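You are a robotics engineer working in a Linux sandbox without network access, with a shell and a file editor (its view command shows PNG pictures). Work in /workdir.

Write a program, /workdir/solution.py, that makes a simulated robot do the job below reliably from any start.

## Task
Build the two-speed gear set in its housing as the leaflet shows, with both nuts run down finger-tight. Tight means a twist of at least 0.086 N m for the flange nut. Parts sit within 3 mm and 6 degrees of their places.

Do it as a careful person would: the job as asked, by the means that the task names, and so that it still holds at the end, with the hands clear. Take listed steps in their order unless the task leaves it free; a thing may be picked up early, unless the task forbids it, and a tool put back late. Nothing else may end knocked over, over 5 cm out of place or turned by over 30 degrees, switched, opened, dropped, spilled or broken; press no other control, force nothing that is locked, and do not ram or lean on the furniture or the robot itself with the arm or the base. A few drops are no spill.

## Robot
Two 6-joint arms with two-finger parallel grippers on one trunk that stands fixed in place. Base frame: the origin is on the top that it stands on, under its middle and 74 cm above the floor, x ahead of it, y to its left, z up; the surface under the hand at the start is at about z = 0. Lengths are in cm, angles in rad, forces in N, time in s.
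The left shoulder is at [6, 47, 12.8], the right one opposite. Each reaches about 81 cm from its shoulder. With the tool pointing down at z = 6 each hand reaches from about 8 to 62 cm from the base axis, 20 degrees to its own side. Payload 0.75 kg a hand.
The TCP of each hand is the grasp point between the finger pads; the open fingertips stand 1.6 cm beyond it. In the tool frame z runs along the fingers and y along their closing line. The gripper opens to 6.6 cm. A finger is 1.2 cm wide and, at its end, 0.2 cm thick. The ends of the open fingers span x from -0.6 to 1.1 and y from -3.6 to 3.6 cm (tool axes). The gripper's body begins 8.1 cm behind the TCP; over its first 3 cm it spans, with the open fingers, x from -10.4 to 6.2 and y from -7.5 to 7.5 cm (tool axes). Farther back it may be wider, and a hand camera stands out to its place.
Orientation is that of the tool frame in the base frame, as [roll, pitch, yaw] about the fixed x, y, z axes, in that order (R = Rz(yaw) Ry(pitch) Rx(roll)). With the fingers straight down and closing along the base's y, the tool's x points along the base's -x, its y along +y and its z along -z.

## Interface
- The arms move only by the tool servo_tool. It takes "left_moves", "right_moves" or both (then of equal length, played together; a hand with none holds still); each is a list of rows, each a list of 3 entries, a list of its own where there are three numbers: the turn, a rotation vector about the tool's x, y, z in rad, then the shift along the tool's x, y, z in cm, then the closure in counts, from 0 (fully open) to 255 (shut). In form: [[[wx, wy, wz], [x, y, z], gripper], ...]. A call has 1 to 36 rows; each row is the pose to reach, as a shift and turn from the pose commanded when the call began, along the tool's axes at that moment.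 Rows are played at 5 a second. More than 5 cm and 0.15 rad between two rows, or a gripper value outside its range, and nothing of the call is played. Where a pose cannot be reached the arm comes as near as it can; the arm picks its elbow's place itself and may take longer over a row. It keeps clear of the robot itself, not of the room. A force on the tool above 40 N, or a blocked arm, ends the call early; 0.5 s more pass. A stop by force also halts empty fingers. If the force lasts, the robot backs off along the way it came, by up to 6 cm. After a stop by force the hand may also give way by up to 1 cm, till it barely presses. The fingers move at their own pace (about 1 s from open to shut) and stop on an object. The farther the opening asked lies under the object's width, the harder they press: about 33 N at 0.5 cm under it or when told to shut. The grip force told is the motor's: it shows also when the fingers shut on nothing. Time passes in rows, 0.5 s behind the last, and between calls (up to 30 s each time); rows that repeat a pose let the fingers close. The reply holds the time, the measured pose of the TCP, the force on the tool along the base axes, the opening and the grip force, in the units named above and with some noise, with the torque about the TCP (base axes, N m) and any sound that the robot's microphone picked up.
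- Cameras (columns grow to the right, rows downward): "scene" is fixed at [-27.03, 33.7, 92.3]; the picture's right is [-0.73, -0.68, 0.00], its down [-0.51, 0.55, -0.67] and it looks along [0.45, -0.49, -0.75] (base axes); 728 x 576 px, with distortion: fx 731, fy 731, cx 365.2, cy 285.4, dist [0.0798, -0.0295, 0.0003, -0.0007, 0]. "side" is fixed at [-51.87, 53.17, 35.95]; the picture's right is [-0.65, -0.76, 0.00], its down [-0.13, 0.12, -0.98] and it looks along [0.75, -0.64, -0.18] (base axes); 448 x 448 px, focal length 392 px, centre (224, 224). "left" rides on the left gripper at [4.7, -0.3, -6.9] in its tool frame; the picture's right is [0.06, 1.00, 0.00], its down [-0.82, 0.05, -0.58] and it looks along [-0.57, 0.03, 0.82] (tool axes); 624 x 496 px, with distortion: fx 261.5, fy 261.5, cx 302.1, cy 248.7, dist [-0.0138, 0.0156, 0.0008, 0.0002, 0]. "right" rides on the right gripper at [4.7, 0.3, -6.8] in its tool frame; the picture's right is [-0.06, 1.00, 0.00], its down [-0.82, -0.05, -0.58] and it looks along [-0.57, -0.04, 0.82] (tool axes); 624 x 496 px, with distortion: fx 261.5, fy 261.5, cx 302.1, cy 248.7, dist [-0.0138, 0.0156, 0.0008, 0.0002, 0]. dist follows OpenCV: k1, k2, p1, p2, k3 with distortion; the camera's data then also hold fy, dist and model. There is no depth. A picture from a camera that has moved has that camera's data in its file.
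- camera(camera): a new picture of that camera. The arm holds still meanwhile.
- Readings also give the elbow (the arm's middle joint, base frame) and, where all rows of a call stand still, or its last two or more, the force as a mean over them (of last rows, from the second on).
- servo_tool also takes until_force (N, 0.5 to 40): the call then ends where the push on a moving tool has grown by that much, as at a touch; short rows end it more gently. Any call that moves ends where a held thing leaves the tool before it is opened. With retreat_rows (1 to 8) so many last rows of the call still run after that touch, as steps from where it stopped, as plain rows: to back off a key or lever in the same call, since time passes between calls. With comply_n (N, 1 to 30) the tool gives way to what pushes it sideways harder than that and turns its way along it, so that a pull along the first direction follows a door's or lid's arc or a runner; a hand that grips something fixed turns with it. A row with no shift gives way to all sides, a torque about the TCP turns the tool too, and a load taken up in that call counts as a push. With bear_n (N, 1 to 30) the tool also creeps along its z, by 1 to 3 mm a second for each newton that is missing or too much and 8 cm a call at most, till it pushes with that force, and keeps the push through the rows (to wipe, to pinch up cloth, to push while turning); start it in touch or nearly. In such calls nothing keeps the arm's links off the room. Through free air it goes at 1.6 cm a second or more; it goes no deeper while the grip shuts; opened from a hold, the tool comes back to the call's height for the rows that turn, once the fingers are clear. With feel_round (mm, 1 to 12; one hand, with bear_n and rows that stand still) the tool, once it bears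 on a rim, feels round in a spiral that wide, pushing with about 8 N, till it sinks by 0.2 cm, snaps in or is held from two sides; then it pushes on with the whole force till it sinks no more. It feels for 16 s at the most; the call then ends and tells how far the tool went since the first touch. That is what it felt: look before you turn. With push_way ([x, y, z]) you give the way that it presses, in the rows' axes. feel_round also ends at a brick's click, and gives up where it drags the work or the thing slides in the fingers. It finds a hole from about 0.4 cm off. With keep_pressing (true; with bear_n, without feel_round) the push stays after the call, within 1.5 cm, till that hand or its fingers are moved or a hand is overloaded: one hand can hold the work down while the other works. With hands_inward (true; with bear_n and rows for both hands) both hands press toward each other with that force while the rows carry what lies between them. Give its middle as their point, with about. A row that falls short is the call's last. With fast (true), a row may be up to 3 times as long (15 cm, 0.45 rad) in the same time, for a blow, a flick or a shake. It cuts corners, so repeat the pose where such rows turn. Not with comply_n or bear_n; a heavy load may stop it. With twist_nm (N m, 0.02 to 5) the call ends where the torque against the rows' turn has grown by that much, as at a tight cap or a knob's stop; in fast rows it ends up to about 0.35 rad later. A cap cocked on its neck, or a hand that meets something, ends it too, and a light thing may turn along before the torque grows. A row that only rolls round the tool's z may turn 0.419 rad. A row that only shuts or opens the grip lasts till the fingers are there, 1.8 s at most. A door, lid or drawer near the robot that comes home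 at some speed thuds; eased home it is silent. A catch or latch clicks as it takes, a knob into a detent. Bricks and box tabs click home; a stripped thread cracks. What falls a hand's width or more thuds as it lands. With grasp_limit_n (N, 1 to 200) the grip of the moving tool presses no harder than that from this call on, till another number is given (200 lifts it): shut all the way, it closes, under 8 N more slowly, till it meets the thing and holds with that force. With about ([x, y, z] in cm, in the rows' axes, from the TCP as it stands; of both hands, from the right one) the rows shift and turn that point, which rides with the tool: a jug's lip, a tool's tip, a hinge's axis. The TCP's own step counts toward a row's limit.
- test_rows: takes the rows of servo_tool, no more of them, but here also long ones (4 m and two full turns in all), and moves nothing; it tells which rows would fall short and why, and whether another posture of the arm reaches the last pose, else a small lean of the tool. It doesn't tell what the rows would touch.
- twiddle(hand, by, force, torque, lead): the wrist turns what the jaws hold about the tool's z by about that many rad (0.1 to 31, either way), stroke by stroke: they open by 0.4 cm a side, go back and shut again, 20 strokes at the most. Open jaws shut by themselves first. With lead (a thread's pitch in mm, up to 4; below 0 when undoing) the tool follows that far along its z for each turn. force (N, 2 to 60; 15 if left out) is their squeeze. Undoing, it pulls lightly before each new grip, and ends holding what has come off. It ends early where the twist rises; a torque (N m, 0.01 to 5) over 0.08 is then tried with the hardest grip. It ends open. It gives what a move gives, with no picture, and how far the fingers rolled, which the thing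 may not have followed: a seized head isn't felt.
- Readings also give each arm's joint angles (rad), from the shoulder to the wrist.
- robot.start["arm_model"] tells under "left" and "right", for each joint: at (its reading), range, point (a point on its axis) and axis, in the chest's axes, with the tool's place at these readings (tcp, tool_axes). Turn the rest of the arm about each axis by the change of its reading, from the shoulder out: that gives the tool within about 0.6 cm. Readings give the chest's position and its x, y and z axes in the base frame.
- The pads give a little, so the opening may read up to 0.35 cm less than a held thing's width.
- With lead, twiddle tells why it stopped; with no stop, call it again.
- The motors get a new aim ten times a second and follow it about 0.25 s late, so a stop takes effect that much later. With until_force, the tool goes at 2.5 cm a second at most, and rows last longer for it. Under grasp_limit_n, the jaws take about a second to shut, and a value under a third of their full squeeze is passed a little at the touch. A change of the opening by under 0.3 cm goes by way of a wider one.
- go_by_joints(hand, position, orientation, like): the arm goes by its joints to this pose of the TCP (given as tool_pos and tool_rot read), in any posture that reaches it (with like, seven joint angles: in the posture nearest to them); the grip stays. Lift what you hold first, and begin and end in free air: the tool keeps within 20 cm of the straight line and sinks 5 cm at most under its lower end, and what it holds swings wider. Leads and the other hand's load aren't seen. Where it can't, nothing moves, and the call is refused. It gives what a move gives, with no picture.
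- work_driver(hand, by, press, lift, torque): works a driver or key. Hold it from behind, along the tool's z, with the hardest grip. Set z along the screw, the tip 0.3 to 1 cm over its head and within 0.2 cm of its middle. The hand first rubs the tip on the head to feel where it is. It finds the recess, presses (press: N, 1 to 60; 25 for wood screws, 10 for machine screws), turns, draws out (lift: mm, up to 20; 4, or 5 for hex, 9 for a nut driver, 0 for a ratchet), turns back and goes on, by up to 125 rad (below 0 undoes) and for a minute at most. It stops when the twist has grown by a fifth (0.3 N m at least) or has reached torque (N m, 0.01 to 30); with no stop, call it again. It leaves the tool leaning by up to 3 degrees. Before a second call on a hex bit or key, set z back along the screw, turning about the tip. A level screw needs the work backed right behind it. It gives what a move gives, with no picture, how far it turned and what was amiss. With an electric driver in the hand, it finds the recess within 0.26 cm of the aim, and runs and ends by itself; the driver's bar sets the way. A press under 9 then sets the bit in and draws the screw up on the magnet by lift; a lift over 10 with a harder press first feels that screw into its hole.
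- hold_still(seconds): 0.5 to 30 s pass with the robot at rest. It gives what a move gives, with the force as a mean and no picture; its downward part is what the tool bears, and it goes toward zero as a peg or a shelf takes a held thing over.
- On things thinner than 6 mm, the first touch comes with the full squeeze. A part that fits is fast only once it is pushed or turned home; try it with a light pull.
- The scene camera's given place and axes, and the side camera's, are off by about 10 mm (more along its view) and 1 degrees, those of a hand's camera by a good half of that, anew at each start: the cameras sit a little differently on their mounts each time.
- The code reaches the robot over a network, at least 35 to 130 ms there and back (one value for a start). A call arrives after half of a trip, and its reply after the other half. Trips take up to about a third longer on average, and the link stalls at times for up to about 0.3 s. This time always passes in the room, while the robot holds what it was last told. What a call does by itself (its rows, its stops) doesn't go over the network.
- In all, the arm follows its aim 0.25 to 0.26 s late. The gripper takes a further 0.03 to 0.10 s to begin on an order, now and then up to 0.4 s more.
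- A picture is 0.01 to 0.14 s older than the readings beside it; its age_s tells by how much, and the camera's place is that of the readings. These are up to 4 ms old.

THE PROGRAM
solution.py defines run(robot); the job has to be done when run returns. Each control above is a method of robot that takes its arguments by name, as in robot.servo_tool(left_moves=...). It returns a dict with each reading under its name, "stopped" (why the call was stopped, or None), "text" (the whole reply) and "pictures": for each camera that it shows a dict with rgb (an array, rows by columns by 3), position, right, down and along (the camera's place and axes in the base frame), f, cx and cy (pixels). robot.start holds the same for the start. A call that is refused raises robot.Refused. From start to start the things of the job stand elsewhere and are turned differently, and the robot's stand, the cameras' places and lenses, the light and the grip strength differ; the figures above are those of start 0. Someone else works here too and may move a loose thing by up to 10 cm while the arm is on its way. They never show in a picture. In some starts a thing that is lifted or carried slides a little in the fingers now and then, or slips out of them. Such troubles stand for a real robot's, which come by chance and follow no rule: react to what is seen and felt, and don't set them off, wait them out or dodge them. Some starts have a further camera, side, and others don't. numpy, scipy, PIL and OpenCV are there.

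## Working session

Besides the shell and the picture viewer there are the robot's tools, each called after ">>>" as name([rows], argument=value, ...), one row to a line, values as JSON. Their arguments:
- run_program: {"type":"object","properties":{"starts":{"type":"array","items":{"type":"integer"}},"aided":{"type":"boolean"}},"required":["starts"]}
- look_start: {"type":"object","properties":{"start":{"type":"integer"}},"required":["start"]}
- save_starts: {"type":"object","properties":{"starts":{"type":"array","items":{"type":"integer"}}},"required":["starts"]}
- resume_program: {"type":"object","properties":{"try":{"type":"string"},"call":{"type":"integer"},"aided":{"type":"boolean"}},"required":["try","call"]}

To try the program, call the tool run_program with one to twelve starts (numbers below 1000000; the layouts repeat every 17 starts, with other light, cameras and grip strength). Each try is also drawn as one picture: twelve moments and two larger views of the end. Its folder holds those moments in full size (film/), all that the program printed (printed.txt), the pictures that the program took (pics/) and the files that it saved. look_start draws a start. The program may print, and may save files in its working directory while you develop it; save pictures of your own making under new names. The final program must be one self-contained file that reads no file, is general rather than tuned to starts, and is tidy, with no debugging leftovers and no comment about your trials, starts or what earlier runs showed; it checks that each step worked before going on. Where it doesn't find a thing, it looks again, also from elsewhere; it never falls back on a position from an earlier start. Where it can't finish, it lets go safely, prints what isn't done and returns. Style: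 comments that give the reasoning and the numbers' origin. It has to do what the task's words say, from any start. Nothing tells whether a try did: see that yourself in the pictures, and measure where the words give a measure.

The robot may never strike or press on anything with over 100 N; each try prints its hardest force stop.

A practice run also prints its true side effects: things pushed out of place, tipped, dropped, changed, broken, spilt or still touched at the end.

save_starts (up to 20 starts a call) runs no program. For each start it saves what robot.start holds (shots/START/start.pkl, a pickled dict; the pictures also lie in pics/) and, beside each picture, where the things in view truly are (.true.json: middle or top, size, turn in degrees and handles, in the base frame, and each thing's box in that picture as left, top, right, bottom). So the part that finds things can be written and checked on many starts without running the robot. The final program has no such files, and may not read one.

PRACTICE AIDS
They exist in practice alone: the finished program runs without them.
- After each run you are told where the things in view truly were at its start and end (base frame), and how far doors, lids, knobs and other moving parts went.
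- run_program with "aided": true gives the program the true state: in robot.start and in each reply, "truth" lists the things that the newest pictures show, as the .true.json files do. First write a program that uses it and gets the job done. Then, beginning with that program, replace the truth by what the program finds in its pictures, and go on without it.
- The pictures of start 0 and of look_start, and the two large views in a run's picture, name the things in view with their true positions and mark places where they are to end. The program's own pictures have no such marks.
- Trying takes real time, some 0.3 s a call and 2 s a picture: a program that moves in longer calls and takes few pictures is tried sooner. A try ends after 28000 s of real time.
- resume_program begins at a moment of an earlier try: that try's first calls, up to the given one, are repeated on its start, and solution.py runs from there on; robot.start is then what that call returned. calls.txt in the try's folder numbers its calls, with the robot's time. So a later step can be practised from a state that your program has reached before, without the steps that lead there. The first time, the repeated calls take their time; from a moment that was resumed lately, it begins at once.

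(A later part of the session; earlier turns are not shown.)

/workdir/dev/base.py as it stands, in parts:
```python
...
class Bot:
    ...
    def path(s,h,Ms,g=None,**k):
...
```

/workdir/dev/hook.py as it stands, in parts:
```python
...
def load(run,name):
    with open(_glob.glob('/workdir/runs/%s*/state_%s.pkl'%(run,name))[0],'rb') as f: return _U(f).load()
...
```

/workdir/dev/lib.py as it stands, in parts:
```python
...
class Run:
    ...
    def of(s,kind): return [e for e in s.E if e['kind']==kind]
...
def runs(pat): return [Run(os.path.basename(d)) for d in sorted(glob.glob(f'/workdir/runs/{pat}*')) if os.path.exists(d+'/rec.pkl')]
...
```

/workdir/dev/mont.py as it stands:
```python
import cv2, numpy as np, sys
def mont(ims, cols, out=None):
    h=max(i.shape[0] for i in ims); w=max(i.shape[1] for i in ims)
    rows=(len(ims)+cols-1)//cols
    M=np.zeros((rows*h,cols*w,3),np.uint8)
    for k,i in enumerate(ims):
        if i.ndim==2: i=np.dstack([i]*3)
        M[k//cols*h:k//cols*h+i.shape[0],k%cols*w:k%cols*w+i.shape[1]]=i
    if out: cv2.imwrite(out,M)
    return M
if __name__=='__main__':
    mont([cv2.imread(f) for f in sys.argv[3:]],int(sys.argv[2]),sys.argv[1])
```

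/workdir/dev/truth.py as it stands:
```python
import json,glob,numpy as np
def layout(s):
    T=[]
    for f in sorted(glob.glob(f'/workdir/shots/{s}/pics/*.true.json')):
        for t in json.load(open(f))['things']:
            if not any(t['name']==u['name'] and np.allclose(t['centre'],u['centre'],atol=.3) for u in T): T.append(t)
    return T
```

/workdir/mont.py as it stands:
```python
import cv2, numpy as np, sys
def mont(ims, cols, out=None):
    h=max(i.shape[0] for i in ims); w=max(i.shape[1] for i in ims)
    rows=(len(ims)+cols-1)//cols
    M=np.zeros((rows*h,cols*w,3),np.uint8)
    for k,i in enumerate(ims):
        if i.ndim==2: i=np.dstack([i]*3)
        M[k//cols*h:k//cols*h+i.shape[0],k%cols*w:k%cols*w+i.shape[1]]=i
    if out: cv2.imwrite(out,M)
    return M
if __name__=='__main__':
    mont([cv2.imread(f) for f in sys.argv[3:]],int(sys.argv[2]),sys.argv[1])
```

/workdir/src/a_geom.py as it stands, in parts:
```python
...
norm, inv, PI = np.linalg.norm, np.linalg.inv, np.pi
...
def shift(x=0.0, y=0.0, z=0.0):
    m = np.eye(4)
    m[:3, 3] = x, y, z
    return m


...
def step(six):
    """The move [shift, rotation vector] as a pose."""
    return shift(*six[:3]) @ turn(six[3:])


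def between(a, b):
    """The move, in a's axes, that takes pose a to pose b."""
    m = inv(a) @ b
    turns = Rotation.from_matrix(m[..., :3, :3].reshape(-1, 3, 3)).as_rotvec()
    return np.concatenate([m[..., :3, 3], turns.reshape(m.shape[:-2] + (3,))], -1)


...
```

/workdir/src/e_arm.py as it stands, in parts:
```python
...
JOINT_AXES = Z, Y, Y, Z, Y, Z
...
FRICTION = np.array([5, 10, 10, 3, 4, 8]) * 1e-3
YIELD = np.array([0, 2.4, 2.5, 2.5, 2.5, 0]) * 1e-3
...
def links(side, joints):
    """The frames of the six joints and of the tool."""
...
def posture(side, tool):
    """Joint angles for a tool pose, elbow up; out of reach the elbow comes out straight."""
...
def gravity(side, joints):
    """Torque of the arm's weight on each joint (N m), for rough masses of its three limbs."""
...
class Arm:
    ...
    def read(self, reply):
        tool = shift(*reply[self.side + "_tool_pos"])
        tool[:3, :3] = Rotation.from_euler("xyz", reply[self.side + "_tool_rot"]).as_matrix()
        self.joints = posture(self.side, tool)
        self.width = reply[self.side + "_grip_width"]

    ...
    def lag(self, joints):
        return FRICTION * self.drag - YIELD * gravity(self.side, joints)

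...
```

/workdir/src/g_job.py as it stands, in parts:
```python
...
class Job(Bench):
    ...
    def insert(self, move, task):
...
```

View /workdir/start0/pics/000_scene.png

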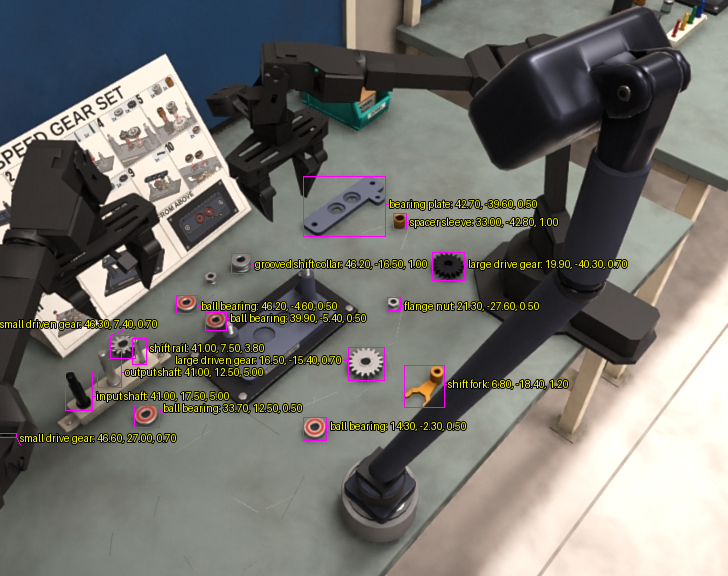

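```bash
cd /workdir && cat > t.py <<'E'
import sys; sys.path.insert(0,'dev')
exec(open('dev/lib.py').read())
R=Run('011_start15')
ims=[]
for n in ('60_left','66_left','68_left','72_left'):
    im=cv2.imread(f'{R.dir}/im/{n}.png')
    ims.append(cv2.resize(im[90:340,150:450],None,fx=2.5,fy=2.5,interpolation=cv2.INTER_CUBIC))
mont(ims,2,'v/a.png')
for e in R.of('play'):
    if e['call']>=57: print(e['call'],e['n'],'lag',(e['aim']-e['joints'])*1e3,'drag',e['drag'],'g',gravity(e['side'],e['joints']))
E
python t.py
```

```text
57 8 lag [  2.826 -12.863   5.545   2.3    11.418   1.684] drag [1. 1. 1. 1. 1. 1.] g [ 0.     4.457  2.928  0.098 -0.322 -0.001]
59 8 lag [-9.602  2.072 -0.09   0.934 -3.562  2.81 ] drag [-1.  1.  1. -1. -1.  1.] g [ 0.     4.471  2.46   0.087 -0.32  -0.001]
61 2 lag [ -4.881  -8.989 -12.305   1.504   1.206   0.397] drag [-1.     0.033 -1.     1.     1.    -1.   ] g [ 0.     4.509  2.496  0.085 -0.317 -0.   ]
62 2 lag [-3.376 -0.657 -1.397 -5.254  3.928  7.643] drag [-0.83   1.     1.    -0.831 -1.     1.   ] g [ 0.     4.486  2.464  0.084 -0.317 -0.   ]
63 2 lag [  2.869  -5.924 -11.454  -2.601   3.034   1.112] drag [ 0.274  1.    -1.    -1.     1.     0.49 ] g [ 0.     4.534  2.476  0.086 -0.32  -0.   ]
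64 1 lag [  0.474  -2.499 -14.129  -1.612   4.107   1.416] drag [ 0.274  1.    -1.    -1.     1.     0.49 ] g [ 0.     4.537  2.478  0.087 -0.32  -0.001]
65 21 lag [ -4.665  -0.168 -35.232  -3.635  14.073  -3.438] drag [-1.  1. -1.  1.  1. -1.] g [ 0.    10.423  3.934  0.201 -0.222 -0.002]
67 5 lag [  5.485 -22.089  -6.257  -1.317  -2.377  -2.014] drag [ 1.  1. -1. -1.  1.  1.] g [ 0.    10.722  3.882  0.22  -0.265 -0.002]
69 3 lag [  2.707 -36.177 -13.11    2.856   6.014  -1.572] drag [ 0.753 -1.     1.     1.    -1.    -1.   ] g [ 0.    10.71   3.879  0.219 -0.271 -0.001]
71 4 lag [ -2.121 -15.893 -16.442   2.675   1.064   4.55 ] drag [-0.322 -1.     1.     1.    -1.     1.   ] g [ 0.    10.665  3.889  0.219 -0.264 -0.002]
```

View /workdir/v/a.png

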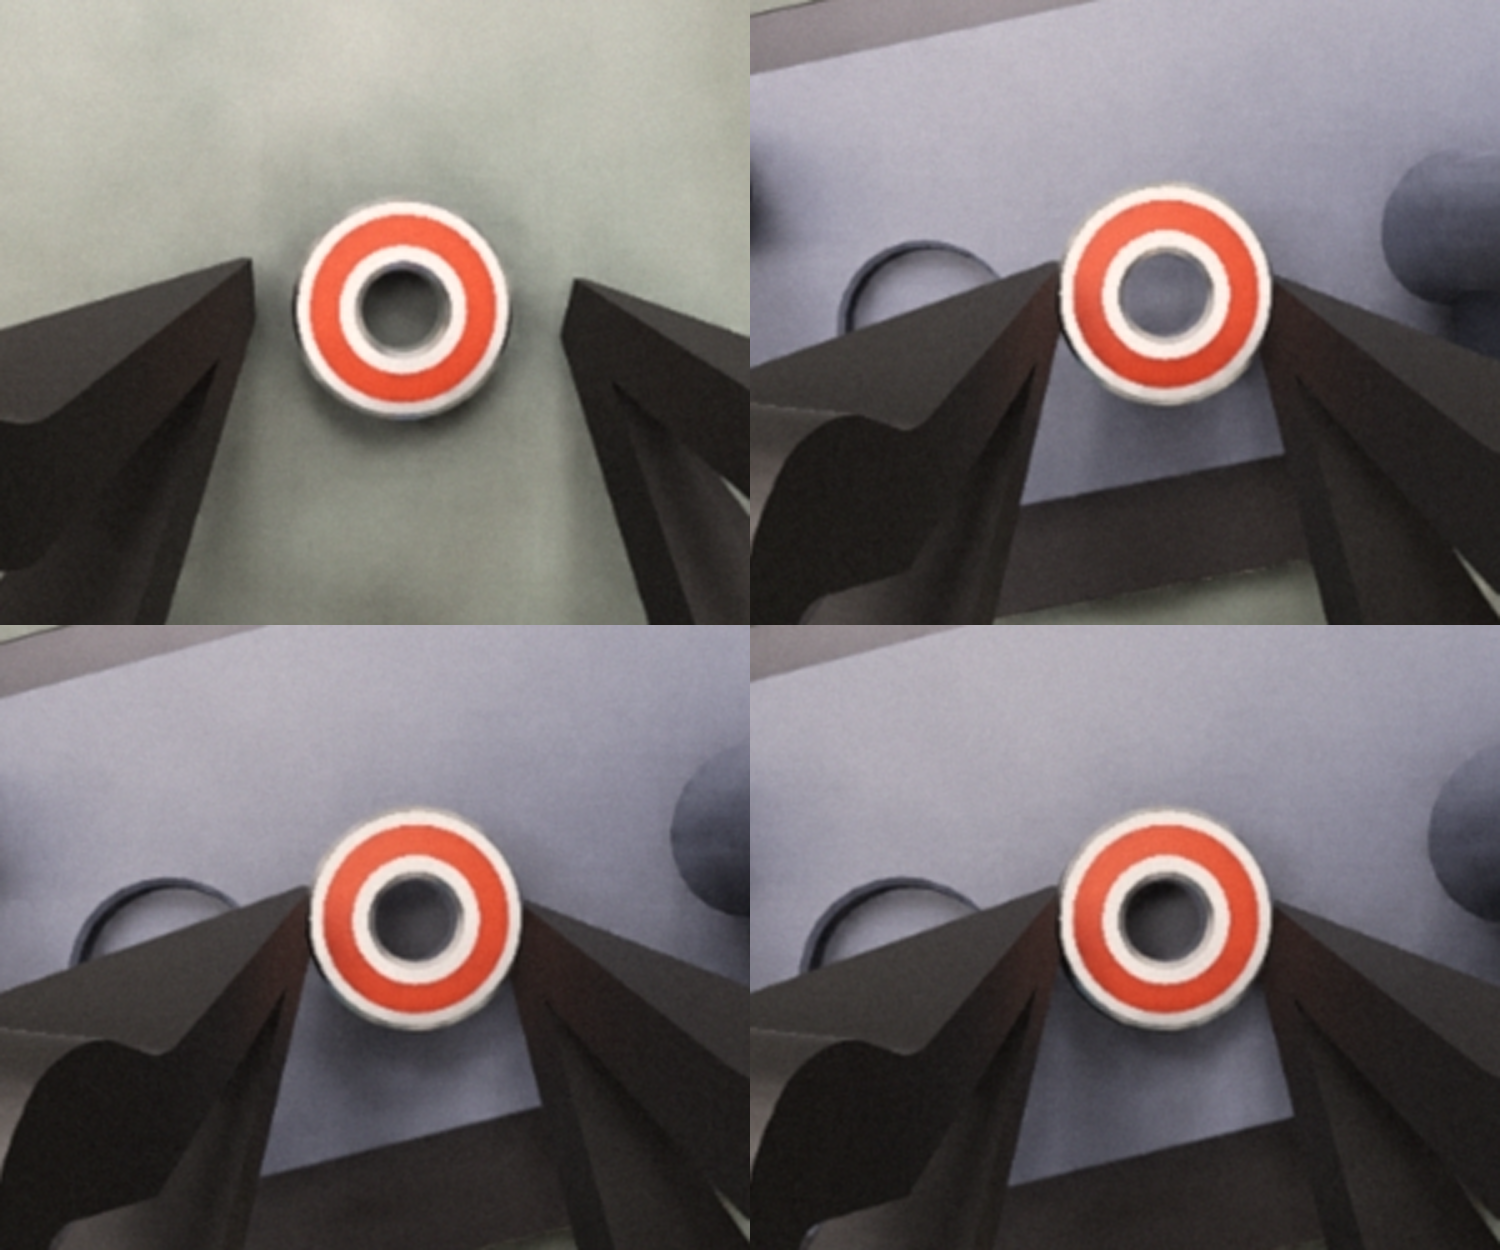

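```bash
cd /workdir && cat > t.py <<'E'
import sys; sys.path.insert(0,'dev')
exec(open('dev/lib.py').read())
np.set_printoptions(precision=1)
def toolof(r,s):
    T=shift(*r[s+'_tool_pos']); T[:3,:3]=Rotation.from_euler('xyz',r[s+'_tool_rot']).as_matrix(); return T
def tau(r,s):
    T=toolof(r,s); q=posture(s,T); fr=links(s,q); F=np.array(r[s+'_force']); M=np.array(r[s+'_wrist_torque'])
    return np.array([fr[j][:3,JOINT_AXES[j]]@(np.cross((T[:3,3]-fr[j][:3,3])/100,F)+M) for j in range(6)])
R=Run('011_start15')
s='left'; C=None; ql=None
for e in R.of('call'):
    r=e['reply']
    if e['name']=='camera': continue
    if C is None: C=toolof(r,s); ql=al=posture(s,C)
    if s+'_moves' in e['args']:
        w,t,g=e['args'][s+'_moves'][-1]; C=C@step(np.r_[t,w]); q=posture(s,toolof(r,s)); a=posture(s,C)
        print(e['call'],len(e['args'][s+'_moves']),'dq',(q-ql)*1e3,'lag',(a-q)*1e3,'tau',' '.join('%.2f'%x for x in tau(r,s)),'g',gravity(s,q)[1:3])
        ql,al=q,a
print(R.of('call')[-2]['reply']['text'])
E
python t.py
```

```text
5 7 dq [ 457.9 -270.5  763.9    1.8 -513.5  460.5] lag [ 3.8 -3.4  6.2  2.  -4.1  0.6] tau -0.18 -0.31 -1.80 -0.12 -0.72 -0.07 g [2.3 4.2]
8 11 dq [-910.9  348.6 -422.3   -5.8 -421.   172.1] lag [ -0.3  -5.9   4.   -9.5 -15.3   9.4] tau -0.11 1.11 3.43 -0.18 1.97 -0.12 g [5.3 4.6]
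10 12 dq [ -187.1   513.3  -599.4   312.2   470.2 -1520.2] lag [-1.9 -3.2 -8.2 -4.1 -0.6 -3.4] tau 0.93 1.39 3.42 -0.20 2.24 0.09 g [8.3 4.3]
12 10 dq [ 222.5 -218.5  399.9 -324.3 -355.  -942.6] lag [  5.1 -21.2  10.4  -4.1  -8.3  -6.2] tau -0.47 -0.26 -2.84 -0.01 -1.87 0.14 g [7.  4.3]
14 14 dq [ -20.9  560.3 -970.5   23.9  674.5 2186.1] lag [ -2.2 -18.7  24.7  -7.  -19.8   3.8] tau 0.29 2.35 3.90 0.16 3.39 -0.11 g [9.9 4.1]
16 12 dq [ 188.1 -330.7  553.  -324.4 -307.1 1807.2] lag [  5.7 -22.1   7.6 -12.6  -3.3   6.5] tau 0.58 0.00 -2.64 -0.10 -2.31 -0.08 g [8.4 4.3]
18 13 dq [  706.4  -870.8  1045.7   317.5   -52.2 -1695.4] lag [ 4.3 -9.8  9.1  6.6 -1.7 -9.3] tau -0.17 -0.22 -1.95 -0.12 -0.86 0.10 g [2.3 4.2]
32 7 dq [-429.9  331.1 -451.   136.2  -89.8 -436. ] lag [-11.8   8.4 -10.7   7.1  -7.6 -16.5] tau 0.50 0.20 2.33 0.09 1.51 0.09 g [4.9 4.4]
34 8 dq [-701.8 -438.5  387.   101.1  189.5 -690.1] lag [-9.  -9.5  6.6 -4.7  7.9 -8. ] tau -0.17 -0.19 -1.91 0.29 -1.15 0.12 g [1.7 4.2]
36 6 dq [1130.3  101.2   74.7 -241.6 -107.8 1140.3] lag [ -1.    8.5 -12.3   8.1  -1.8  -0.8] tau -0.18 0.42 2.08 -0.19 1.02 -0.08 g [2.3 4.2]
40 14 dq [-941.   390.5 -502.9 -197.8  226.1 2007.1] lag [ -2.1  12.  -22.6 -14.3   8.6  10.9] tau -0.05 0.47 2.35 0.31 1.15 -0.08 g [4.9 4. ]
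41 3 dq [-37.3  63.7 -84.8 -23.7  25.6 187.3] lag [ -2.6   2.6 -11.9 -11.6   1.6   8.1] tau -0.12 0.37 2.50 0.28 1.36 -0.06 g [5.4 4. ]
43 14 dq [  875.2  -465.7   581.1   220.7  -222.6 -2070.4] lag [ 9.3 -2.9  4.7  6.7 -1.3 -9. ] tau -0.07 -0.31 -1.86 -0.02 -0.78 0.10 g [2.2 4.2]
44 2 dq [  97.1   12.    11.3    6.2  -30.4 -137.8] lag [ 9.3  8.   2.5  5.5 -1.1 -2.5] tau -0.09 -0.61 -1.07 0.01 -0.03 0.14 g [2.3 4.2]
49 10 dq [ -251.4     6.2  -156.8   227.6   238.5 -1743.1] lag [-10.5   6.8 -13.9   7.7   4.1  -7.2] tau 0.18 0.50 1.78 -0.17 0.44 0.11 g [2.2 4.1]
51 11 dq [-455.4  647.7 -718.6  -36.9 -192.8 1045.2] lag [ -6.7   9.2 -15.4   1.2  -4.3   1.1] tau 0.31 0.95 3.12 -0.28 2.06 -0.07 g [7.  4.3]
53 8 dq [-544.7 -296.3  388.1   54.5   54.2 -562.9] lag [  8.4 -14.6   7.2  -8.5  -8.6   5.8] tau -0.27 0.01 -2.47 0.24 -1.81 0.11 g [4.8 4.2]
55 8 dq [ 607.1   50.   193.7  135.8 -502.7  461. ] lag [ 12.7   3.6   3.3   0.1 -15.1   9.5] tau -0.28 -0.23 1.15 -0.48 0.88 -0.13 g [5.3 4.3]
57 8 dq [ 764.2   73.8  326.3 -558.3  316.2  675.4] lag [ 8.5  1.7 13.5 10.   2.4  1.6] tau 0.06 -0.61 -0.75 -0.30 -0.12 -0.13 g [4.5 2.9]
59 8 dq [ -11.5   69.7   95.2  -18.4 -168.7   19.4] lag [-4.4  9.3  9.8  8.7 -8.9 -1.7] tau 0.24 -0.67 -0.76 0.07 0.12 -0.08 g [4.5 2.5]
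61 2 dq [ -6.7   0.3 -11.2   5.1   7.6 -16.1] lag [-3.2  0.  -5.1 12.1 -4.2 -7.7] tau 0.10 0.69 0.48 0.24 -0.15 0.09 g [4.5 2.5]
62 2 dq [ -0.7   1.3   9.1   1.3 -10.7   8.8] lag [-1.3  9.7  8.5  4.6 -4.2  5.4] tau 0.31 -1.01 -1.39 -0.12 -0.02 -0.15 g [4.5 2.5]
63 2 dq [-0.7  5.3 -9.9 -3.2  8.9  2.4] lag [ 5.3  4.4 -5.3  5.4 -0.1 -1.4] tau -0.27 0.24 2.08 0.10 1.03 -0.06 g [4.5 2.5]
64 1 dq [ 1.3  0.1 -0.6 -1.4  0.2  1.7] lag [ 4.   4.3 -4.6  6.8 -0.2 -3. ] tau -0.07 0.49 1.42 0.11 0.70 -0.04 g [4.5 2.5]
65 21 dq [ -857.9   847.8 -1657.4   -97.6   694.3  -423.1] lag [-4.  -5.   2.5 -6.8 -3.9  1. ] tau -1.13 1.50 3.46 -0.07 3.19 0.10 g [10.4  3.9]
67 5 dq [   3.3  139.8 -207.   -34.   127.1   22.3] lag [  5.9 -25.6  39.6  -6.6 -22.9   8.8] tau -1.32 1.81 2.87 -0.05 2.86 -0.03 g [10.7  3.9]
69 3 dq [  1.   -4.5  24.7   1.2 -14.7 -16.7] lag [  3.5 -41.5  36.7  -1.4 -16.8   1.1] tau 0.68 -1.25 -2.86 -0.07 -3.22 0.10 g [10.7  3.9]
71 4 dq [ -0.2 -25.5  46.5   5.3 -30.3  24. ] lag [ -2.1 -19.7  20.3  -1.8 -13.5  11. ] tau 0.66 -3.15 -3.22 -0.28 -2.15 -0.10 g [10.7  3.9]
time_s: 130.8
left_tool_pos: [32.16, 2.0, 4.28]
left_tool_rot: [-3.111, -0.489, 2.801]
left_force: [7.9, -11.3, 4.1]
left_wrist_torque: [0.13, 0.07, 0.06]
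left_grip_width: 3.06
left_grip_force: 32.9
left_joint angles: [0.934, 1.068, 0.0, 0.508, 0.316, 1.948, 0.66]
left_elbow: [23.4, 23.6, 22.0]
right_tool_pos: [26.12, -42.85, 22.52]
right_tool_rot: [-3.116, 0.26, 1.578]
right_force: [0.6, 0.3, 0.2]
right_wrist_torque: [-0.01, -0.05, -0.07]
right_grip_width: 6.6
right_grip_force: 0.1
right_joint angles: [0.424, -0.44, 0.0, 2.033, -0.227, 1.677, 1.979]
right_elbow: [-0.69, -50.01, 42.5]
left joints allow a turn about the tool's z of: [3.665, -2.269]
chest position: [0.01, -0.01, 12.79]
chest axes: [[1.0, 0.0, 0.0], [0.0, 1.0, 0.0], [0.0, 0.0, 1.0]]
```

```bash
cd /workdir && cat > dev/lag.py <<'E'
def toolof(r,s):
    T=shift(*r[s+'_tool_pos']); T[:3,:3]=Rotation.from_euler('xyz',r[s+'_tool_rot']).as_matrix(); return T
def chain(R,s):
    C=None; out=[]
    for e in R.of('call'):
        r=e['reply']
        if e['name']=='camera': continue
        if C is None: C=toolof(r,s); out.append((e['call'],np.array([C]),C,r))
        if s+'_moves' in e['args']:
            if r['stopped'] or 'out of reach' in r['text']: break
            rows=np.array([C@step(np.r_[t,w]) for w,t,g in e['args'][s+'_moves']]); C=rows[-1]
            out.append((e['call'],rows,toolof(r,s),r))
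    return out
E
cat > t.py <<'E'
import sys; sys.path.insert(0,'dev')
exec(open('dev/lib.py').read()); exec(open('dev/lag.py').read())
np.set_printoptions(precision=1)
for R in runs('01'):
  for s in ('left','right'):
    D=chain(R,s)
    if len(D)<12: continue
    C0=D[0][2]
    def res(p):
        O=C0@step(p[:6])@inv(C0); o=[]
        for (_,_,T0,_),(_,rows,T,_) in zip(D,D[1:]):
            q=posture(s,T0); A=posture(s,O@rows); A=A+p[12:18]*gravity(s,A)
            for a in A: q=np.clip(q,a-abs(p[6:12]),a+abs(p[6:12]))
            P=links(s,q)[-1]; d=between(P,T); o.append(np.r_[P[:3,:3]@d[:3]*10,P[:3,:3]@d[3:]*1e3])
        return np.array(o)
    p0=np.r_[np.zeros(6),FRICTION,YIELD]; sg=np.r_[[.5]*3,[.02]*3,[.005]*6,[.003]*6]
    f=least_squares(lambda p:np.r_[(res(p)/[.7,.7,.7,2.5,2.5,2.5]).ravel(),(p-p0)/sg],p0,x_scale=sg)
    r=res(f.x)
    print(R.name,s,len(D),'fr',f.x[6:12]*1e3,'y',f.x[12:]*1e3,'off',f.x[:6]*[10,10,10,1e3,1e3,1e3],'rms',r.std(0),'ac',(r[1:]*r[:-1]).mean(0)/r.var(0))
    if R.name=='011_start15' and s=='left':
        for d,x in zip(D[1:],r): print(d[0],x)
E
python t.py
```

```text
010_start12 left 14 fr [ 5.1 11.3  9.7  1.6  2.7  4.8] y [0.  2.3 2.9 4.9 1.7 0. ] off [ -0.3  -0.1  -8.   20.6 -13.6  -0.5] rms [0.6 0.5 1.1 2.5 2.9 2.3] ac [-0.1 -0.5 -0.3 -0.1 -0.2  0.1]
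010_start12 right 14 fr [ 4.  10.7  9.   1.3  2.8  5.2] y [-0.   2.4  2.8  5.1  1.4 -0. ] off [  0.8  -1.   -9.4 -16.7 -13.2  -0.3] rms [0.7 0.6 1.1 2.5 3.4 1.3] ac [-0.1 -0.6 -0.4 -0.4 -0.1 -0.4]
010_start13 left 14 fr [ 4.4 10.5  9.1  2.9  3.1  4.8] y [0.  2.2 2.4 3.6 0.1 0.2] off [ -0.4  -0.1  -5.2   8.5 -15.2   2.3] rms [0.7 0.7 1.1 2.3 3.1 2.5] ac [-0.1 -0.1 -0.4  0.1 -0.4  0. ]
010_start13 right 14 fr [5.4 9.5 7.8 1.9 2.8 5.5] y [-0.   2.4  2.5  5.   0.1 -0.1] off [  0.7  -2.  -11.1 -22.6 -15.3   0.9] rms [1.  0.4 1.1 2.7 3.7 1.8] ac [ 0.3 -0.3 -0.7 -0.4 -0.1  0.1]
010_start14 left 14 fr [ 4.1 12.1  8.5  2.3  2.1  5.6] y [ 0.   2.5  2.6  6.2  0.7 -0. ] off [  1.4   1.2  -5.7  15.1 -11.    1.9] rms [0.7 0.6 1.3 2.4 3.1 2.5] ac [-0.   0.1 -0.6  0.3 -0.2 -0.2]
010_start14 right 14 fr [5.  8.7 8.4 1.4 2.5 5. ] y [ 0.   1.8  2.3  4.7  2.2 -0. ] off [  0.6  -1.9  -9.4 -20.8  -8.7  -1. ] rms [0.6 0.6 0.8 1.9 1.9 2.4] ac [-0.1  0.3 -0.5  0.2 -0.3  0.4]
010_start2 left 14 fr [ 5.  10.9  9.1  2.4  3.9  4.7] y [0.  2.4 2.7 6.9 1.1 0.1] off [  0.6   1.6  -9.6  17.2 -18.   -1.6] rms [0.7 0.8 1.2 2.3 4.2 1.5] ac [ 0.4 -0.  -0.6 -0.1 -0.2 -0.2]
010_start2 right 14 fr [4.  8.8 8.  1.9 1.7 5.5] y [-0.   2.2  2.6  4.   1.7  0. ] off [  0.1  -0.2  -9.  -21.4 -17.2  -1.3] rms [0.6 0.4 0.7 1.7 2.  1.3] ac [ 0.2  0.2 -0.7 -0.2 -0.2  0.1]
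010_start4 left 14 fr [ 4.6 10.1  9.8  1.7  2.3  5.9] y [-0.   2.4  3.1  6.3  1.4 -0.1] off [  0.3   0.1  -7.1   9.5 -18.    1.2] rms [0.5 0.6 0.9 2.8 2.7 2. ] ac [-0.   0.2 -0.4 -0.1 -0.3 -0.2]
010_start4 right 14 fr [ 4.2 11.4  8.8  1.3  1.   6.2] y [ 0.   2.2  2.3  5.2  0.1 -0. ] off [  1.2  -0.3  -3.5   0.7 -11.4   1.4] rms [0.6 0.6 1.1 2.8 3.6 2.8] ac [ 0.3  0.5 -0.1 -0.2  0.2  0.3]
010_start8 left 14 fr [ 5.6 11.2  9.5  2.1  3.6  4.6] y [-0.   2.1  2.7  2.2 -0.3  0.1] off [  0.4   1.   -7.6  16.  -12.4   0. ] rms [0.6 0.6 1.3 3.  3.1 2.1] ac [-0.2  0.1 -0.4 -0.4 -0.1 -0.1]
010_start8 right 14 fr [4.7 8.1 7.8 1.9 3.  4.3] y [-0.   2.   2.5  4.3  2.9 -0.1] off [ -0.1  -1.   -7.  -20.1 -14.9   0.9] rms [0.5 0.6 0.7 2.6 2.8 1.8] ac [-0.2 -0.1 -0.7 -0.1 -0.4  0.5]
011_start15 left 29 fr [5.9 9.8 9.6 2.4 3.5 5.2] y [ 0.   1.9  2.6  7.8 -0.   0. ] off [  0.7   0.2  -4.3   8.  -12.5   0.8] rms [0.9 1.  1.5 2.9 3.  2.3] ac [ 0.   0.1 -0.3  0.  -0.1 -0. ]
5 [-0.4  0.5  1.5  0.9 -4.2 -1.1]
8 [ 0.9 -2.7  0.9  5.5  0.1 -2. ]
10 [-0.6 -0.5 -0.5 -0.6  0.5  0.1]
12 [ 0.4 -0.  -1.5  1.4  6.1  0.5]
14 [-0.4 -0.2  0.7  2.  -1.4 -1.7]
16 [ 1.2  0.9 -2.7  3.3 -1.1  2.5]
18 [ 0.9  0.2  0.9  1.4 -2.2 -1.1]
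32 [ 0.4  1.9  0.6 -0.3  2.8 -3.5]
34 [ 2.1 -0.5  0.8 -3.8 -0.4  0.4]
36 [ 0.6  0.2 -0.  -4.4  1.5  3.3]
40 [-0.4  1.7 -1.3  1.1 -2.8  3.2]
41 [ 0.   0.  -1.   3.2  2.2 -0.1]
43 [-0.6 -0.8  0.9 -1.3 -4.9 -5.7]
44 [-0.5 -0.3 -1.5  3.8  4.4  0.7]
49 [ 0.2  0.6 -1.2  1.8  7.1  3.4]
51 [-0.2  1.8  1.1 -2.8 -0.9 -2. ]
53 [-2.8  0.7  0.7  6.2 -0.9 -0.2]
55 [-0.1 -2.2  2.2  0.6 -0.9  0.8]
57 [ 1.  -0.3 -1.1 -0.6  1.8  0.1]
59 [-0.9 -0.3  0.1 -4.2  3.   1.4]
61 [ 0.4 -0.5  0.7 -1.9  1.9  2.5]
62 [-0.7  0.2 -0.5  2.7 -0.   1.9]
63 [ 0.5 -0.3 -0.6 -0.8  1.7 -1.1]
64 [ 0.3 -0.   0.1 -1.7 -0.6  0.9]
65 [-0.3  0.   1.  -1.4 -6.3  2.3]
67 [ 0.4 -0.1  0.3 -3.9 -1.7 -3.9]
69 [-0.   0.5 -3.6  1.6  1.9  3.1]
71 [-0.8  0.3  3.8 -5.4 -3.3  2.6]
011_start15 right 13 fr [ 5.  12.8 11.2  1.3  2.1  5.5] y [-0.   2.1  2.5  3.8  4.9  0. ] off [ -0.7   0.5  -3.3   3.1 -16.3  -1.2] rms [0.8 1.2 1.  3.  4.6 2. ] ac [ 0.2 -0.1 -0.1 -0.4 -0.4 -0.2]
011_start9 left 27 fr [4.2 8.9 6.9 1.8 3.2 6. ] y [-0.   2.1  2.8  5.5  1.6  0. ] off [ -0.8  -0.3  -5.9   9.3 -16.7  -0. ] rms [0.7 0.8 1.1 2.8 3.  2.6] ac [ 0.1 -0.1 -0.1 -0.1 -0.3  0.2]
011_start9 right 28 fr [5.3 9.2 9.5 1.2 2.8 5.4] y [-0.   2.   2.6  7.3  2.  -0. ] off [  0.3  -0.9  -9.4 -20.6 -12.   -0.7] rms [0.8 0.6 1.1 2.7 3.7 2.2] ac [ 0.   0.  -0.2 -0.3  0.  -0.1]
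```

```bash
cd /workdir && cat > t.py <<'E'
import sys; sys.path.insert(0,'dev')
exec(open('dev/lib.py').read()); exec(open('dev/lag.py').read())
np.set_printoptions(precision=2)
ALL=[]
for R in runs('01')+runs('009'):
  for s in ('left','right'):
    D=chain(R,s)
    if len(D)<12: continue
    C0=D[0][2]
    # only the last row matters where the joint moved clearly at the end
    Q=np.array([posture(s,d[2]) for d in D[1:]]); C=np.array([d[1][-1] for d in D[1:]]); G=gravity(s,Q)
    S=[]
    for (_,_,T0,_),(_,rows,T,_) in zip(D,D[1:]):
        O=C0@step([0,0,-.7,0,-.013,0])@inv(C0)
        q=posture(s,T0); A=posture(s,O@rows); A=A+YIELD*gravity(s,A)
        f=np.array([5,10,9,2,3,5])*1e-3
        for a in A: q=np.clip(q,a-f,a+f)
        S.append((a-q)/f)
    S=np.array(S)
    ALL.append((R.name,s,C0,Q,C,G,S,[d[0] for d in D[1:]],[d[3] for d in D[1:]],D))
pickle.dump(ALL,open('v/lag.pkl','wb'))
for name,s,C0,Q,C,G,S,calls,_,D in ALL:
    def res(p):
        O=C0@step(p[:6])@inv(C0); o=[]
        for (_,_,T0,_),(_,rows,T,_) in zip(D,D[1:]):
            q=posture(s,T0); A=posture(s,O@rows); g=gravity(s,A); A=A+p[12:18]*g
            for a,f in zip(A,abs(p[6:12]+p[18:24]*abs(g))): q=np.clip(q,a-f,a+f)
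            P=links(s,q)[-1]; d=between(P,T); o.append(np.r_[P[:3,:3]@d[:3]*10,P[:3,:3]@d[3:]*1e3])
        return np.array(o)
    p0=np.r_[np.zeros(6),np.array([5,5,5,2,3,5])*1e-3,YIELD,[.001]*6]; sg=np.r_[[.5]*3,[.02]*3,[.003]*6,[.003]*6,[.001]*6]
    f=least_squares(lambda p:np.r_[(res(p)/[.7,.7,.7,2.5,2.5,2.5]).ravel(),(p-p0)/sg],p0,x_scale=sg)
    r=res(f.x)
    print(name,s,len(D),'fr',f.x[6:12]*1e3,'y',f.x[13:17]*1e3,'k',f.x[19:21]*1e3,'rms',r.std(0))
E
python t.py
```

```text
010_start12 left 14 fr [5.06 3.78 4.94 1.45 1.84 4.69] y [2.29 2.8  4.28 2.34] k [1.16 0.87] rms [0.39 0.35 0.35 1.6  2.05 2.22]
010_start12 right 14 fr [3.95 2.73 4.44 1.11 1.38 5.07] y [2.4  2.6  4.28 3.31] k [1.18 0.72] rms [0.49 0.45 0.38 2.33 2.36 1.18]
010_start13 left 14 fr [4.32 3.79 5.55 2.75 1.88 4.69] y [2.42 2.27 3.3  1.02] k [1.15 0.61] rms [0.74 0.54 0.73 1.69 2.21 2.45]
010_start13 right 14 fr [5.3  1.1  3.87 1.71 2.17 5.34] y [2.27 2.4  4.21 1.6 ] k [1.18 0.69] rms [0.68 0.46 0.59 1.41 1.62 1.8 ]
010_start14 left 14 fr [3.98 4.21 3.82 2.08 1.42 5.49] y [2.42 2.57 5.77 2.57] k [1.03 0.81] rms [0.52 0.49 0.53 2.06 2.29 2.47]
010_start14 right 14 fr [5.01 4.93 4.16 1.22 1.64 4.87] y [2.02 2.2  4.22 2.43] k [0.75 0.87] rms [0.48 0.64 0.63 1.63 1.67 2.4 ]
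010_start2 left 14 fr [4.91 2.3  4.07 2.29 2.16 4.87] y [2.51 2.49 6.7  3.86] k [1.22 0.87] rms [0.55 0.59 0.51 1.79 2.66 1.55]
010_start2 right 14 fr [3.97 4.03 4.4  1.69 0.02 5.43] y [2.48 2.32 3.43 2.94] k [1.01 0.64] rms [0.55 0.28 0.34 1.4  1.79 1.19]
010_start4 left 14 fr [4.61 3.85 4.95 1.57 1.14 5.8 ] y [2.61 2.94 5.79 2.11] k [1.13 0.93] rms [0.32 0.41 0.45 1.9  2.66 1.98]
010_start4 right 14 fr [ 4.19  3.67  5.37  1.04 -0.03  6.21] y [2.41 2.19 5.48 1.66] k [1.14 0.54] rms [0.35 0.53 0.59 1.82 1.9  2.75]
010_start8 left 14 fr [5.42 4.37 4.95 1.88 2.26 4.55] y [2.03 2.63 1.73 1.81] k [0.87 0.81] rms [0.61 0.43 1.1  2.11 1.35 2.02]
010_start8 right 14 fr [4.7  2.42 3.83 1.7  1.81 4.16] y [2.34 2.26 3.74 3.44] k [1.19 0.77] rms [0.4  0.43 0.3  2.09 1.72 1.85]
011_start15 left 29 fr [5.66 6.09 8.73 2.01 2.94 5.13] y [1.88 2.46 7.56 0.86] k [0.56 0.26] rms [0.86 1.   1.4  2.83 2.29 2.33]
011_start15 right 13 fr [5.03 5.35 5.54 1.13 1.38 5.29] y [2.22 2.5  3.25 4.11] k [1.08 1.11] rms [0.87 1.2  0.97 1.87 2.97 2.  ]
011_start9 left 27 fr [4.2  3.47 4.48 1.47 2.08 5.93] y [2.39 2.69 5.36 2.05] k [1.11 0.57] rms [0.59 0.76 0.69 2.66 2.01 2.62]
011_start9 right 28 fr [5.44 3.39 6.57 1.15 2.03 5.39] y [2.24 2.38 6.84 2.19] k [1.12 0.69] rms [0.83 0.62 0.76 2.06 2.52 2.25]
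009_start0 left 16 fr [4.51 1.07 4.6  3.07 0.83 5.63] y [2.23 2.51 4.34 2.27] k [1.29 0.78] rms [0.75 0.54 0.83 2.21 2.45 2.67]
009_start0 right 16 fr [4.81 4.3  5.19 2.69 1.1  5.75] y [2.01 2.39 5.53 1.32] k [0.9  0.81] rms [0.41 0.64 0.52 1.54 1.74 2.44]
009_start1 left 17 fr [5.95 2.53 4.92 1.6  1.99 4.47] y [2.12 2.54 5.09 2.67] k [1.29 0.72] rms [0.45 0.49 0.39 2.48 1.44 2.31]
009_start1 right 15 fr [5.64 2.97 4.45 0.53 1.48 4.99] y [2.36 3.09 4.21 1.44] k [1.17 0.88] rms [0.46 0.64 0.73 2.82 2.08 2.22]
```

```bash
cd /workdir && cat > t.py <<'E'
import sys; sys.path.insert(0,'dev')
exec(open('dev/lib.py').read()); exec(open('dev/lag.py').read())
np.set_printoptions(precision=2)
ALL=pickle.load(open('v/lag.pkl','rb'))
for name,s,C0,Q,C,G,S,calls,RR,D in ALL:
    if not name.startswith('011_start15') or s!='left': continue
    def res(p):
        O=C0@step(p[:6])@inv(C0); o=[]
        for (_,_,T0,_),(_,rows,T,_) in zip(D,D[1:]):
            q=posture(s,T0); A=posture(s,O@rows); g=gravity(s,A); A=A+p[12:18]*g
            for a,f in zip(A,abs(p[6:12]+p[18:24]*abs(g))): q=np.clip(q,a-f,a+f)
            P=links(s,q)[-1]; d=between(P,T); o.append(np.r_[P[:3,:3]@d[:3]*10,P[:3,:3]@d[3:]*1e3,(posture(s,T)-q)*1e3,(a-q)/f])
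        return np.array(o)
    p0=np.r_[np.zeros(6),np.array([4.8,3.4,4.6,1.7,1.6,5.2, 0,2.35,2.5,4.5,2.4,0, 0,1.15,.75,1,1,0])*1e-3]; sg=np.r_[[.5]*3,[.02]*3,[.0005]*6,[.0001]*6,[.0001]*6]
    f=least_squares(lambda p:np.r_[(res(p)[:,:6]/[.7,.7,.7,2.5,2.5,2.5]).ravel(),(p-p0)/sg],p0,x_scale=sg)
    r=res(f.x)
    print(name,s,len(D),'fr',f.x[6:12]*1e3,'y',f.x[13:17]*1e3,'k',f.x[19:21]*1e3,'rms',r.std(0))
    np.set_printoptions(precision=1)
    for d,x,q in zip(D[1:],r,Q): print(d[0],len(d[1]),d[3]['time_s'],x[:6],x[6:12],x[12:],q[2:3])
E
python t.py
```

```text
011_start15 left 29 fr [5.55 3.65 5.65 2.17 1.99 5.12] y [2.38 2.5  4.51 2.4 ] k [1.13 0.89] rms [0.88 1.05 1.42 2.41 2.5  2.3  3.9  6.22 9.36 2.56 5.85 3.94 0.94 0.87 0.98 0.98 1.   0.96]
5 7 4.6 [-0.5  0.5  0.5  2.6  0.6 -1.6] [-0.1 -1.5 -0.6  2.4  3.1  1.2] [ 1. -1.  1. -1. -1.  1.] [2.2]
8 11 11.3 [ 0.9 -2.4  1.5  3.7  0.1 -1.8] [ -1.4   9.7 -16.6   1.5  10.1   0.2] [-1.  1. -1.  1. -1.  1.] [1.7]
10 12 16.0 [-0.6 -0.6 -1.  -2.   1.9 -0.4] [-0.7  0.6  1.9 -2.3 -3.5 -1.5] [-1.  1. -1.  1.  1. -1.] [1.1]
12 10 20.2 [ 0.   0.2 -0.1 -1.   5.2 -0.2] [ 2.7  0.4 -0.6 -6.2  1.9  4.1] [ 1. -1.  1. -1. -1. -1.] [1.5]
14 14 25.1 [-0.2 -0.4 -0.4  1.9 -0.5 -1.5] [-1.2  4.  -6.2  1.4  3.6  0.7] [-1.  1. -1.  1.  1.  1.] [0.6]
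16 12 29.7 [ 0.8  1.5 -0.1  0.3 -4.4  1.7] [ 1.7 -5.1  7.9  3.5 -5.1  1.8] [ 1. -1.  1. -1. -1.  1.] [1.1]
18 13 34.3 [ 1.   0.1 -0.1  2.4  1.9 -1.7] [-0.6  5.1 -3.5  2.1  0.7  0.8] [ 1. -1.  1.  1. -1. -1.] [2.2]
32 7 72.4 [ 0.1  2.1  0.9 -1.2  2.7 -3.3] [ 7.4 -3.1 -0.  -4.7  3.1 11.6] [-1.  1. -1.  1. -1. -1.] [1.7]
34 8 75.3 [ 2.3 -1.2 -0.4 -1.2  2.1  0. ] [12.   5.5 -2.6 -2.9 -6.3 10.8] [-1. -1.  1.  1.  1. -1.] [2.1]
36 6 78.0 [ 0.1  0.3  0.4 -4.  -0.2  2.8] [ 4.9 -0.9 -0.8 -3.9  0.8  2.7] [ 1.  1. -1. -1. -1.  1.] [2.2]
40 14 87.3 [-0.2  2.  -1.1 -0.8 -4.   3.6] [ 0.6 -8.1 12.4  2.9 -7.3 -1.8] [-1.  1. -1. -1.  1.  1.] [1.7]
41 3 88.5 [ 0.3  0.3 -0.8  1.5  1.2  0.3] [ 1.3  0.6  2.1 -0.3 -0.6  1.1] [-1.  1. -1. -1.  1.  1.] [1.6]
43 14 92.3 [-0.7 -0.8 -0.   0.4  0.2 -6.4] [-4.9 -1.4  1.1  0.4  0.5  1.4] [ 1. -1.  1.  1. -1. -1.] [2.2]
44 2 93.3 [-0.9 -0.4 -0.9  3.7  2.3  0. ] [-5.3 -0.4  3.2  3.2  0.1 -5.9] [ 1.  1.  1.  1. -1. -1.] [2.2]
49 10 101.1 [-0.1  0.7 -0.9 -0.5  3.8  3.2] [ 4.6  1.5  1.7 -1.9 -0.4  1.4] [-1.  1. -1.  1.  1. -1.] [2.]
51 11 104.2 [-0.4  2.1  0.9 -2.8  0.6 -1.6] [ 3.6 -8.2  8.6 -3.  -3.1  4.6] [-1.  1. -1.  1. -1.  1.] [1.3]
53 8 106.8 [-2.8  0.6  0.6  4.1  0.7 -0.5] [-8.  -0.8 -1.3 -0.   7.8 -5.8] [-1. -1.  1.  1.  1. -1.] [1.7]
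55 8 109.4 [-0.5 -2.2  2.5 -0.7 -0.5  0.8] [ -5.6   1.4 -10.   -0.1   9.5  -3.2] [ 1.   1.  -0.6  1.  -1.   1. ] [1.9]
57 8 113.7 [ 1.7 -0.3 -0.6  0.1 -2.1 -0.4] [-0.8  4.8 -4.3 -0.1 -2.7  0. ] [1. 1. 1. 1. 1. 1.] [2.2]
59 8 116.1 [-0.3 -0.1  0.7 -3.6  1.2  1. ] [ 2.2 -1.9  0.2 -2.8  3.2  3.2] [-1.  1.  1. -1. -1.  1.] [2.3]
61 2 117.3 [-0.2 -0.2  0.4 -1.1  2.8  2.5] [ 0.7  0.3 -0.9 -1.8  3.2 -0.9] [-1.   0.2 -1.   1.   1.  -1. ] [2.3]
62 2 118.3 [-0.1  0.2  0.1  2.5 -1.8  2.2] [-0.4 -2.3  1.6  1.3 -1.5 -3.8] [-0.9  1.   1.  -1.  -1.   1. ] [2.3]
63 2 119.3 [ 0.1 -0.1 -0.6  0.2  0.9 -1.5] [-0.7  2.7 -0.6  0.4 -1.   0.7] [ 0.3  1.  -1.  -1.   1.   0.6] [2.3]
64 1 120.5 [ 0.5  0.1  0.  -1.4 -1.6  0.7] [ 1.3  0.1 -0.6 -1.  -0.9  1.7] [ 0.4  0.7 -0.9 -1.   1.   0.4] [2.3]
65 21 125.6 [-0.3  0.3 -0.3  0.2 -5.4  2.6] [ -1.1  -8.4  15.9   4.1 -11.2  -0.7] [-1.  1. -1.  1.  1. -1.] [0.6]
67 5 127.6 [ 0.1  0.1 -1.2 -1.8 -0.8 -4.1] [-0.2 -2.1  7.6  2.1 -5.8  6.6] [ 1.   1.  -1.  -1.   1.   0.9] [0.4]
69 3 129.1 [-0.2  0.9 -3.7  3.2  2.8  2.3] [  1.   -4.5  22.5   1.1 -13.4   3.4] [ 0.8 -0.4  1.   1.  -1.  -1. ] [0.5]
71 4 130.8 [-0.8  0.6  5.  -5.7 -3.9  1.9] [ -0.2 -25.5  32.3   0.6 -13.6   2.4] [-0.5 -0.5  1.   1.  -1.   1. ] [0.5]
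```

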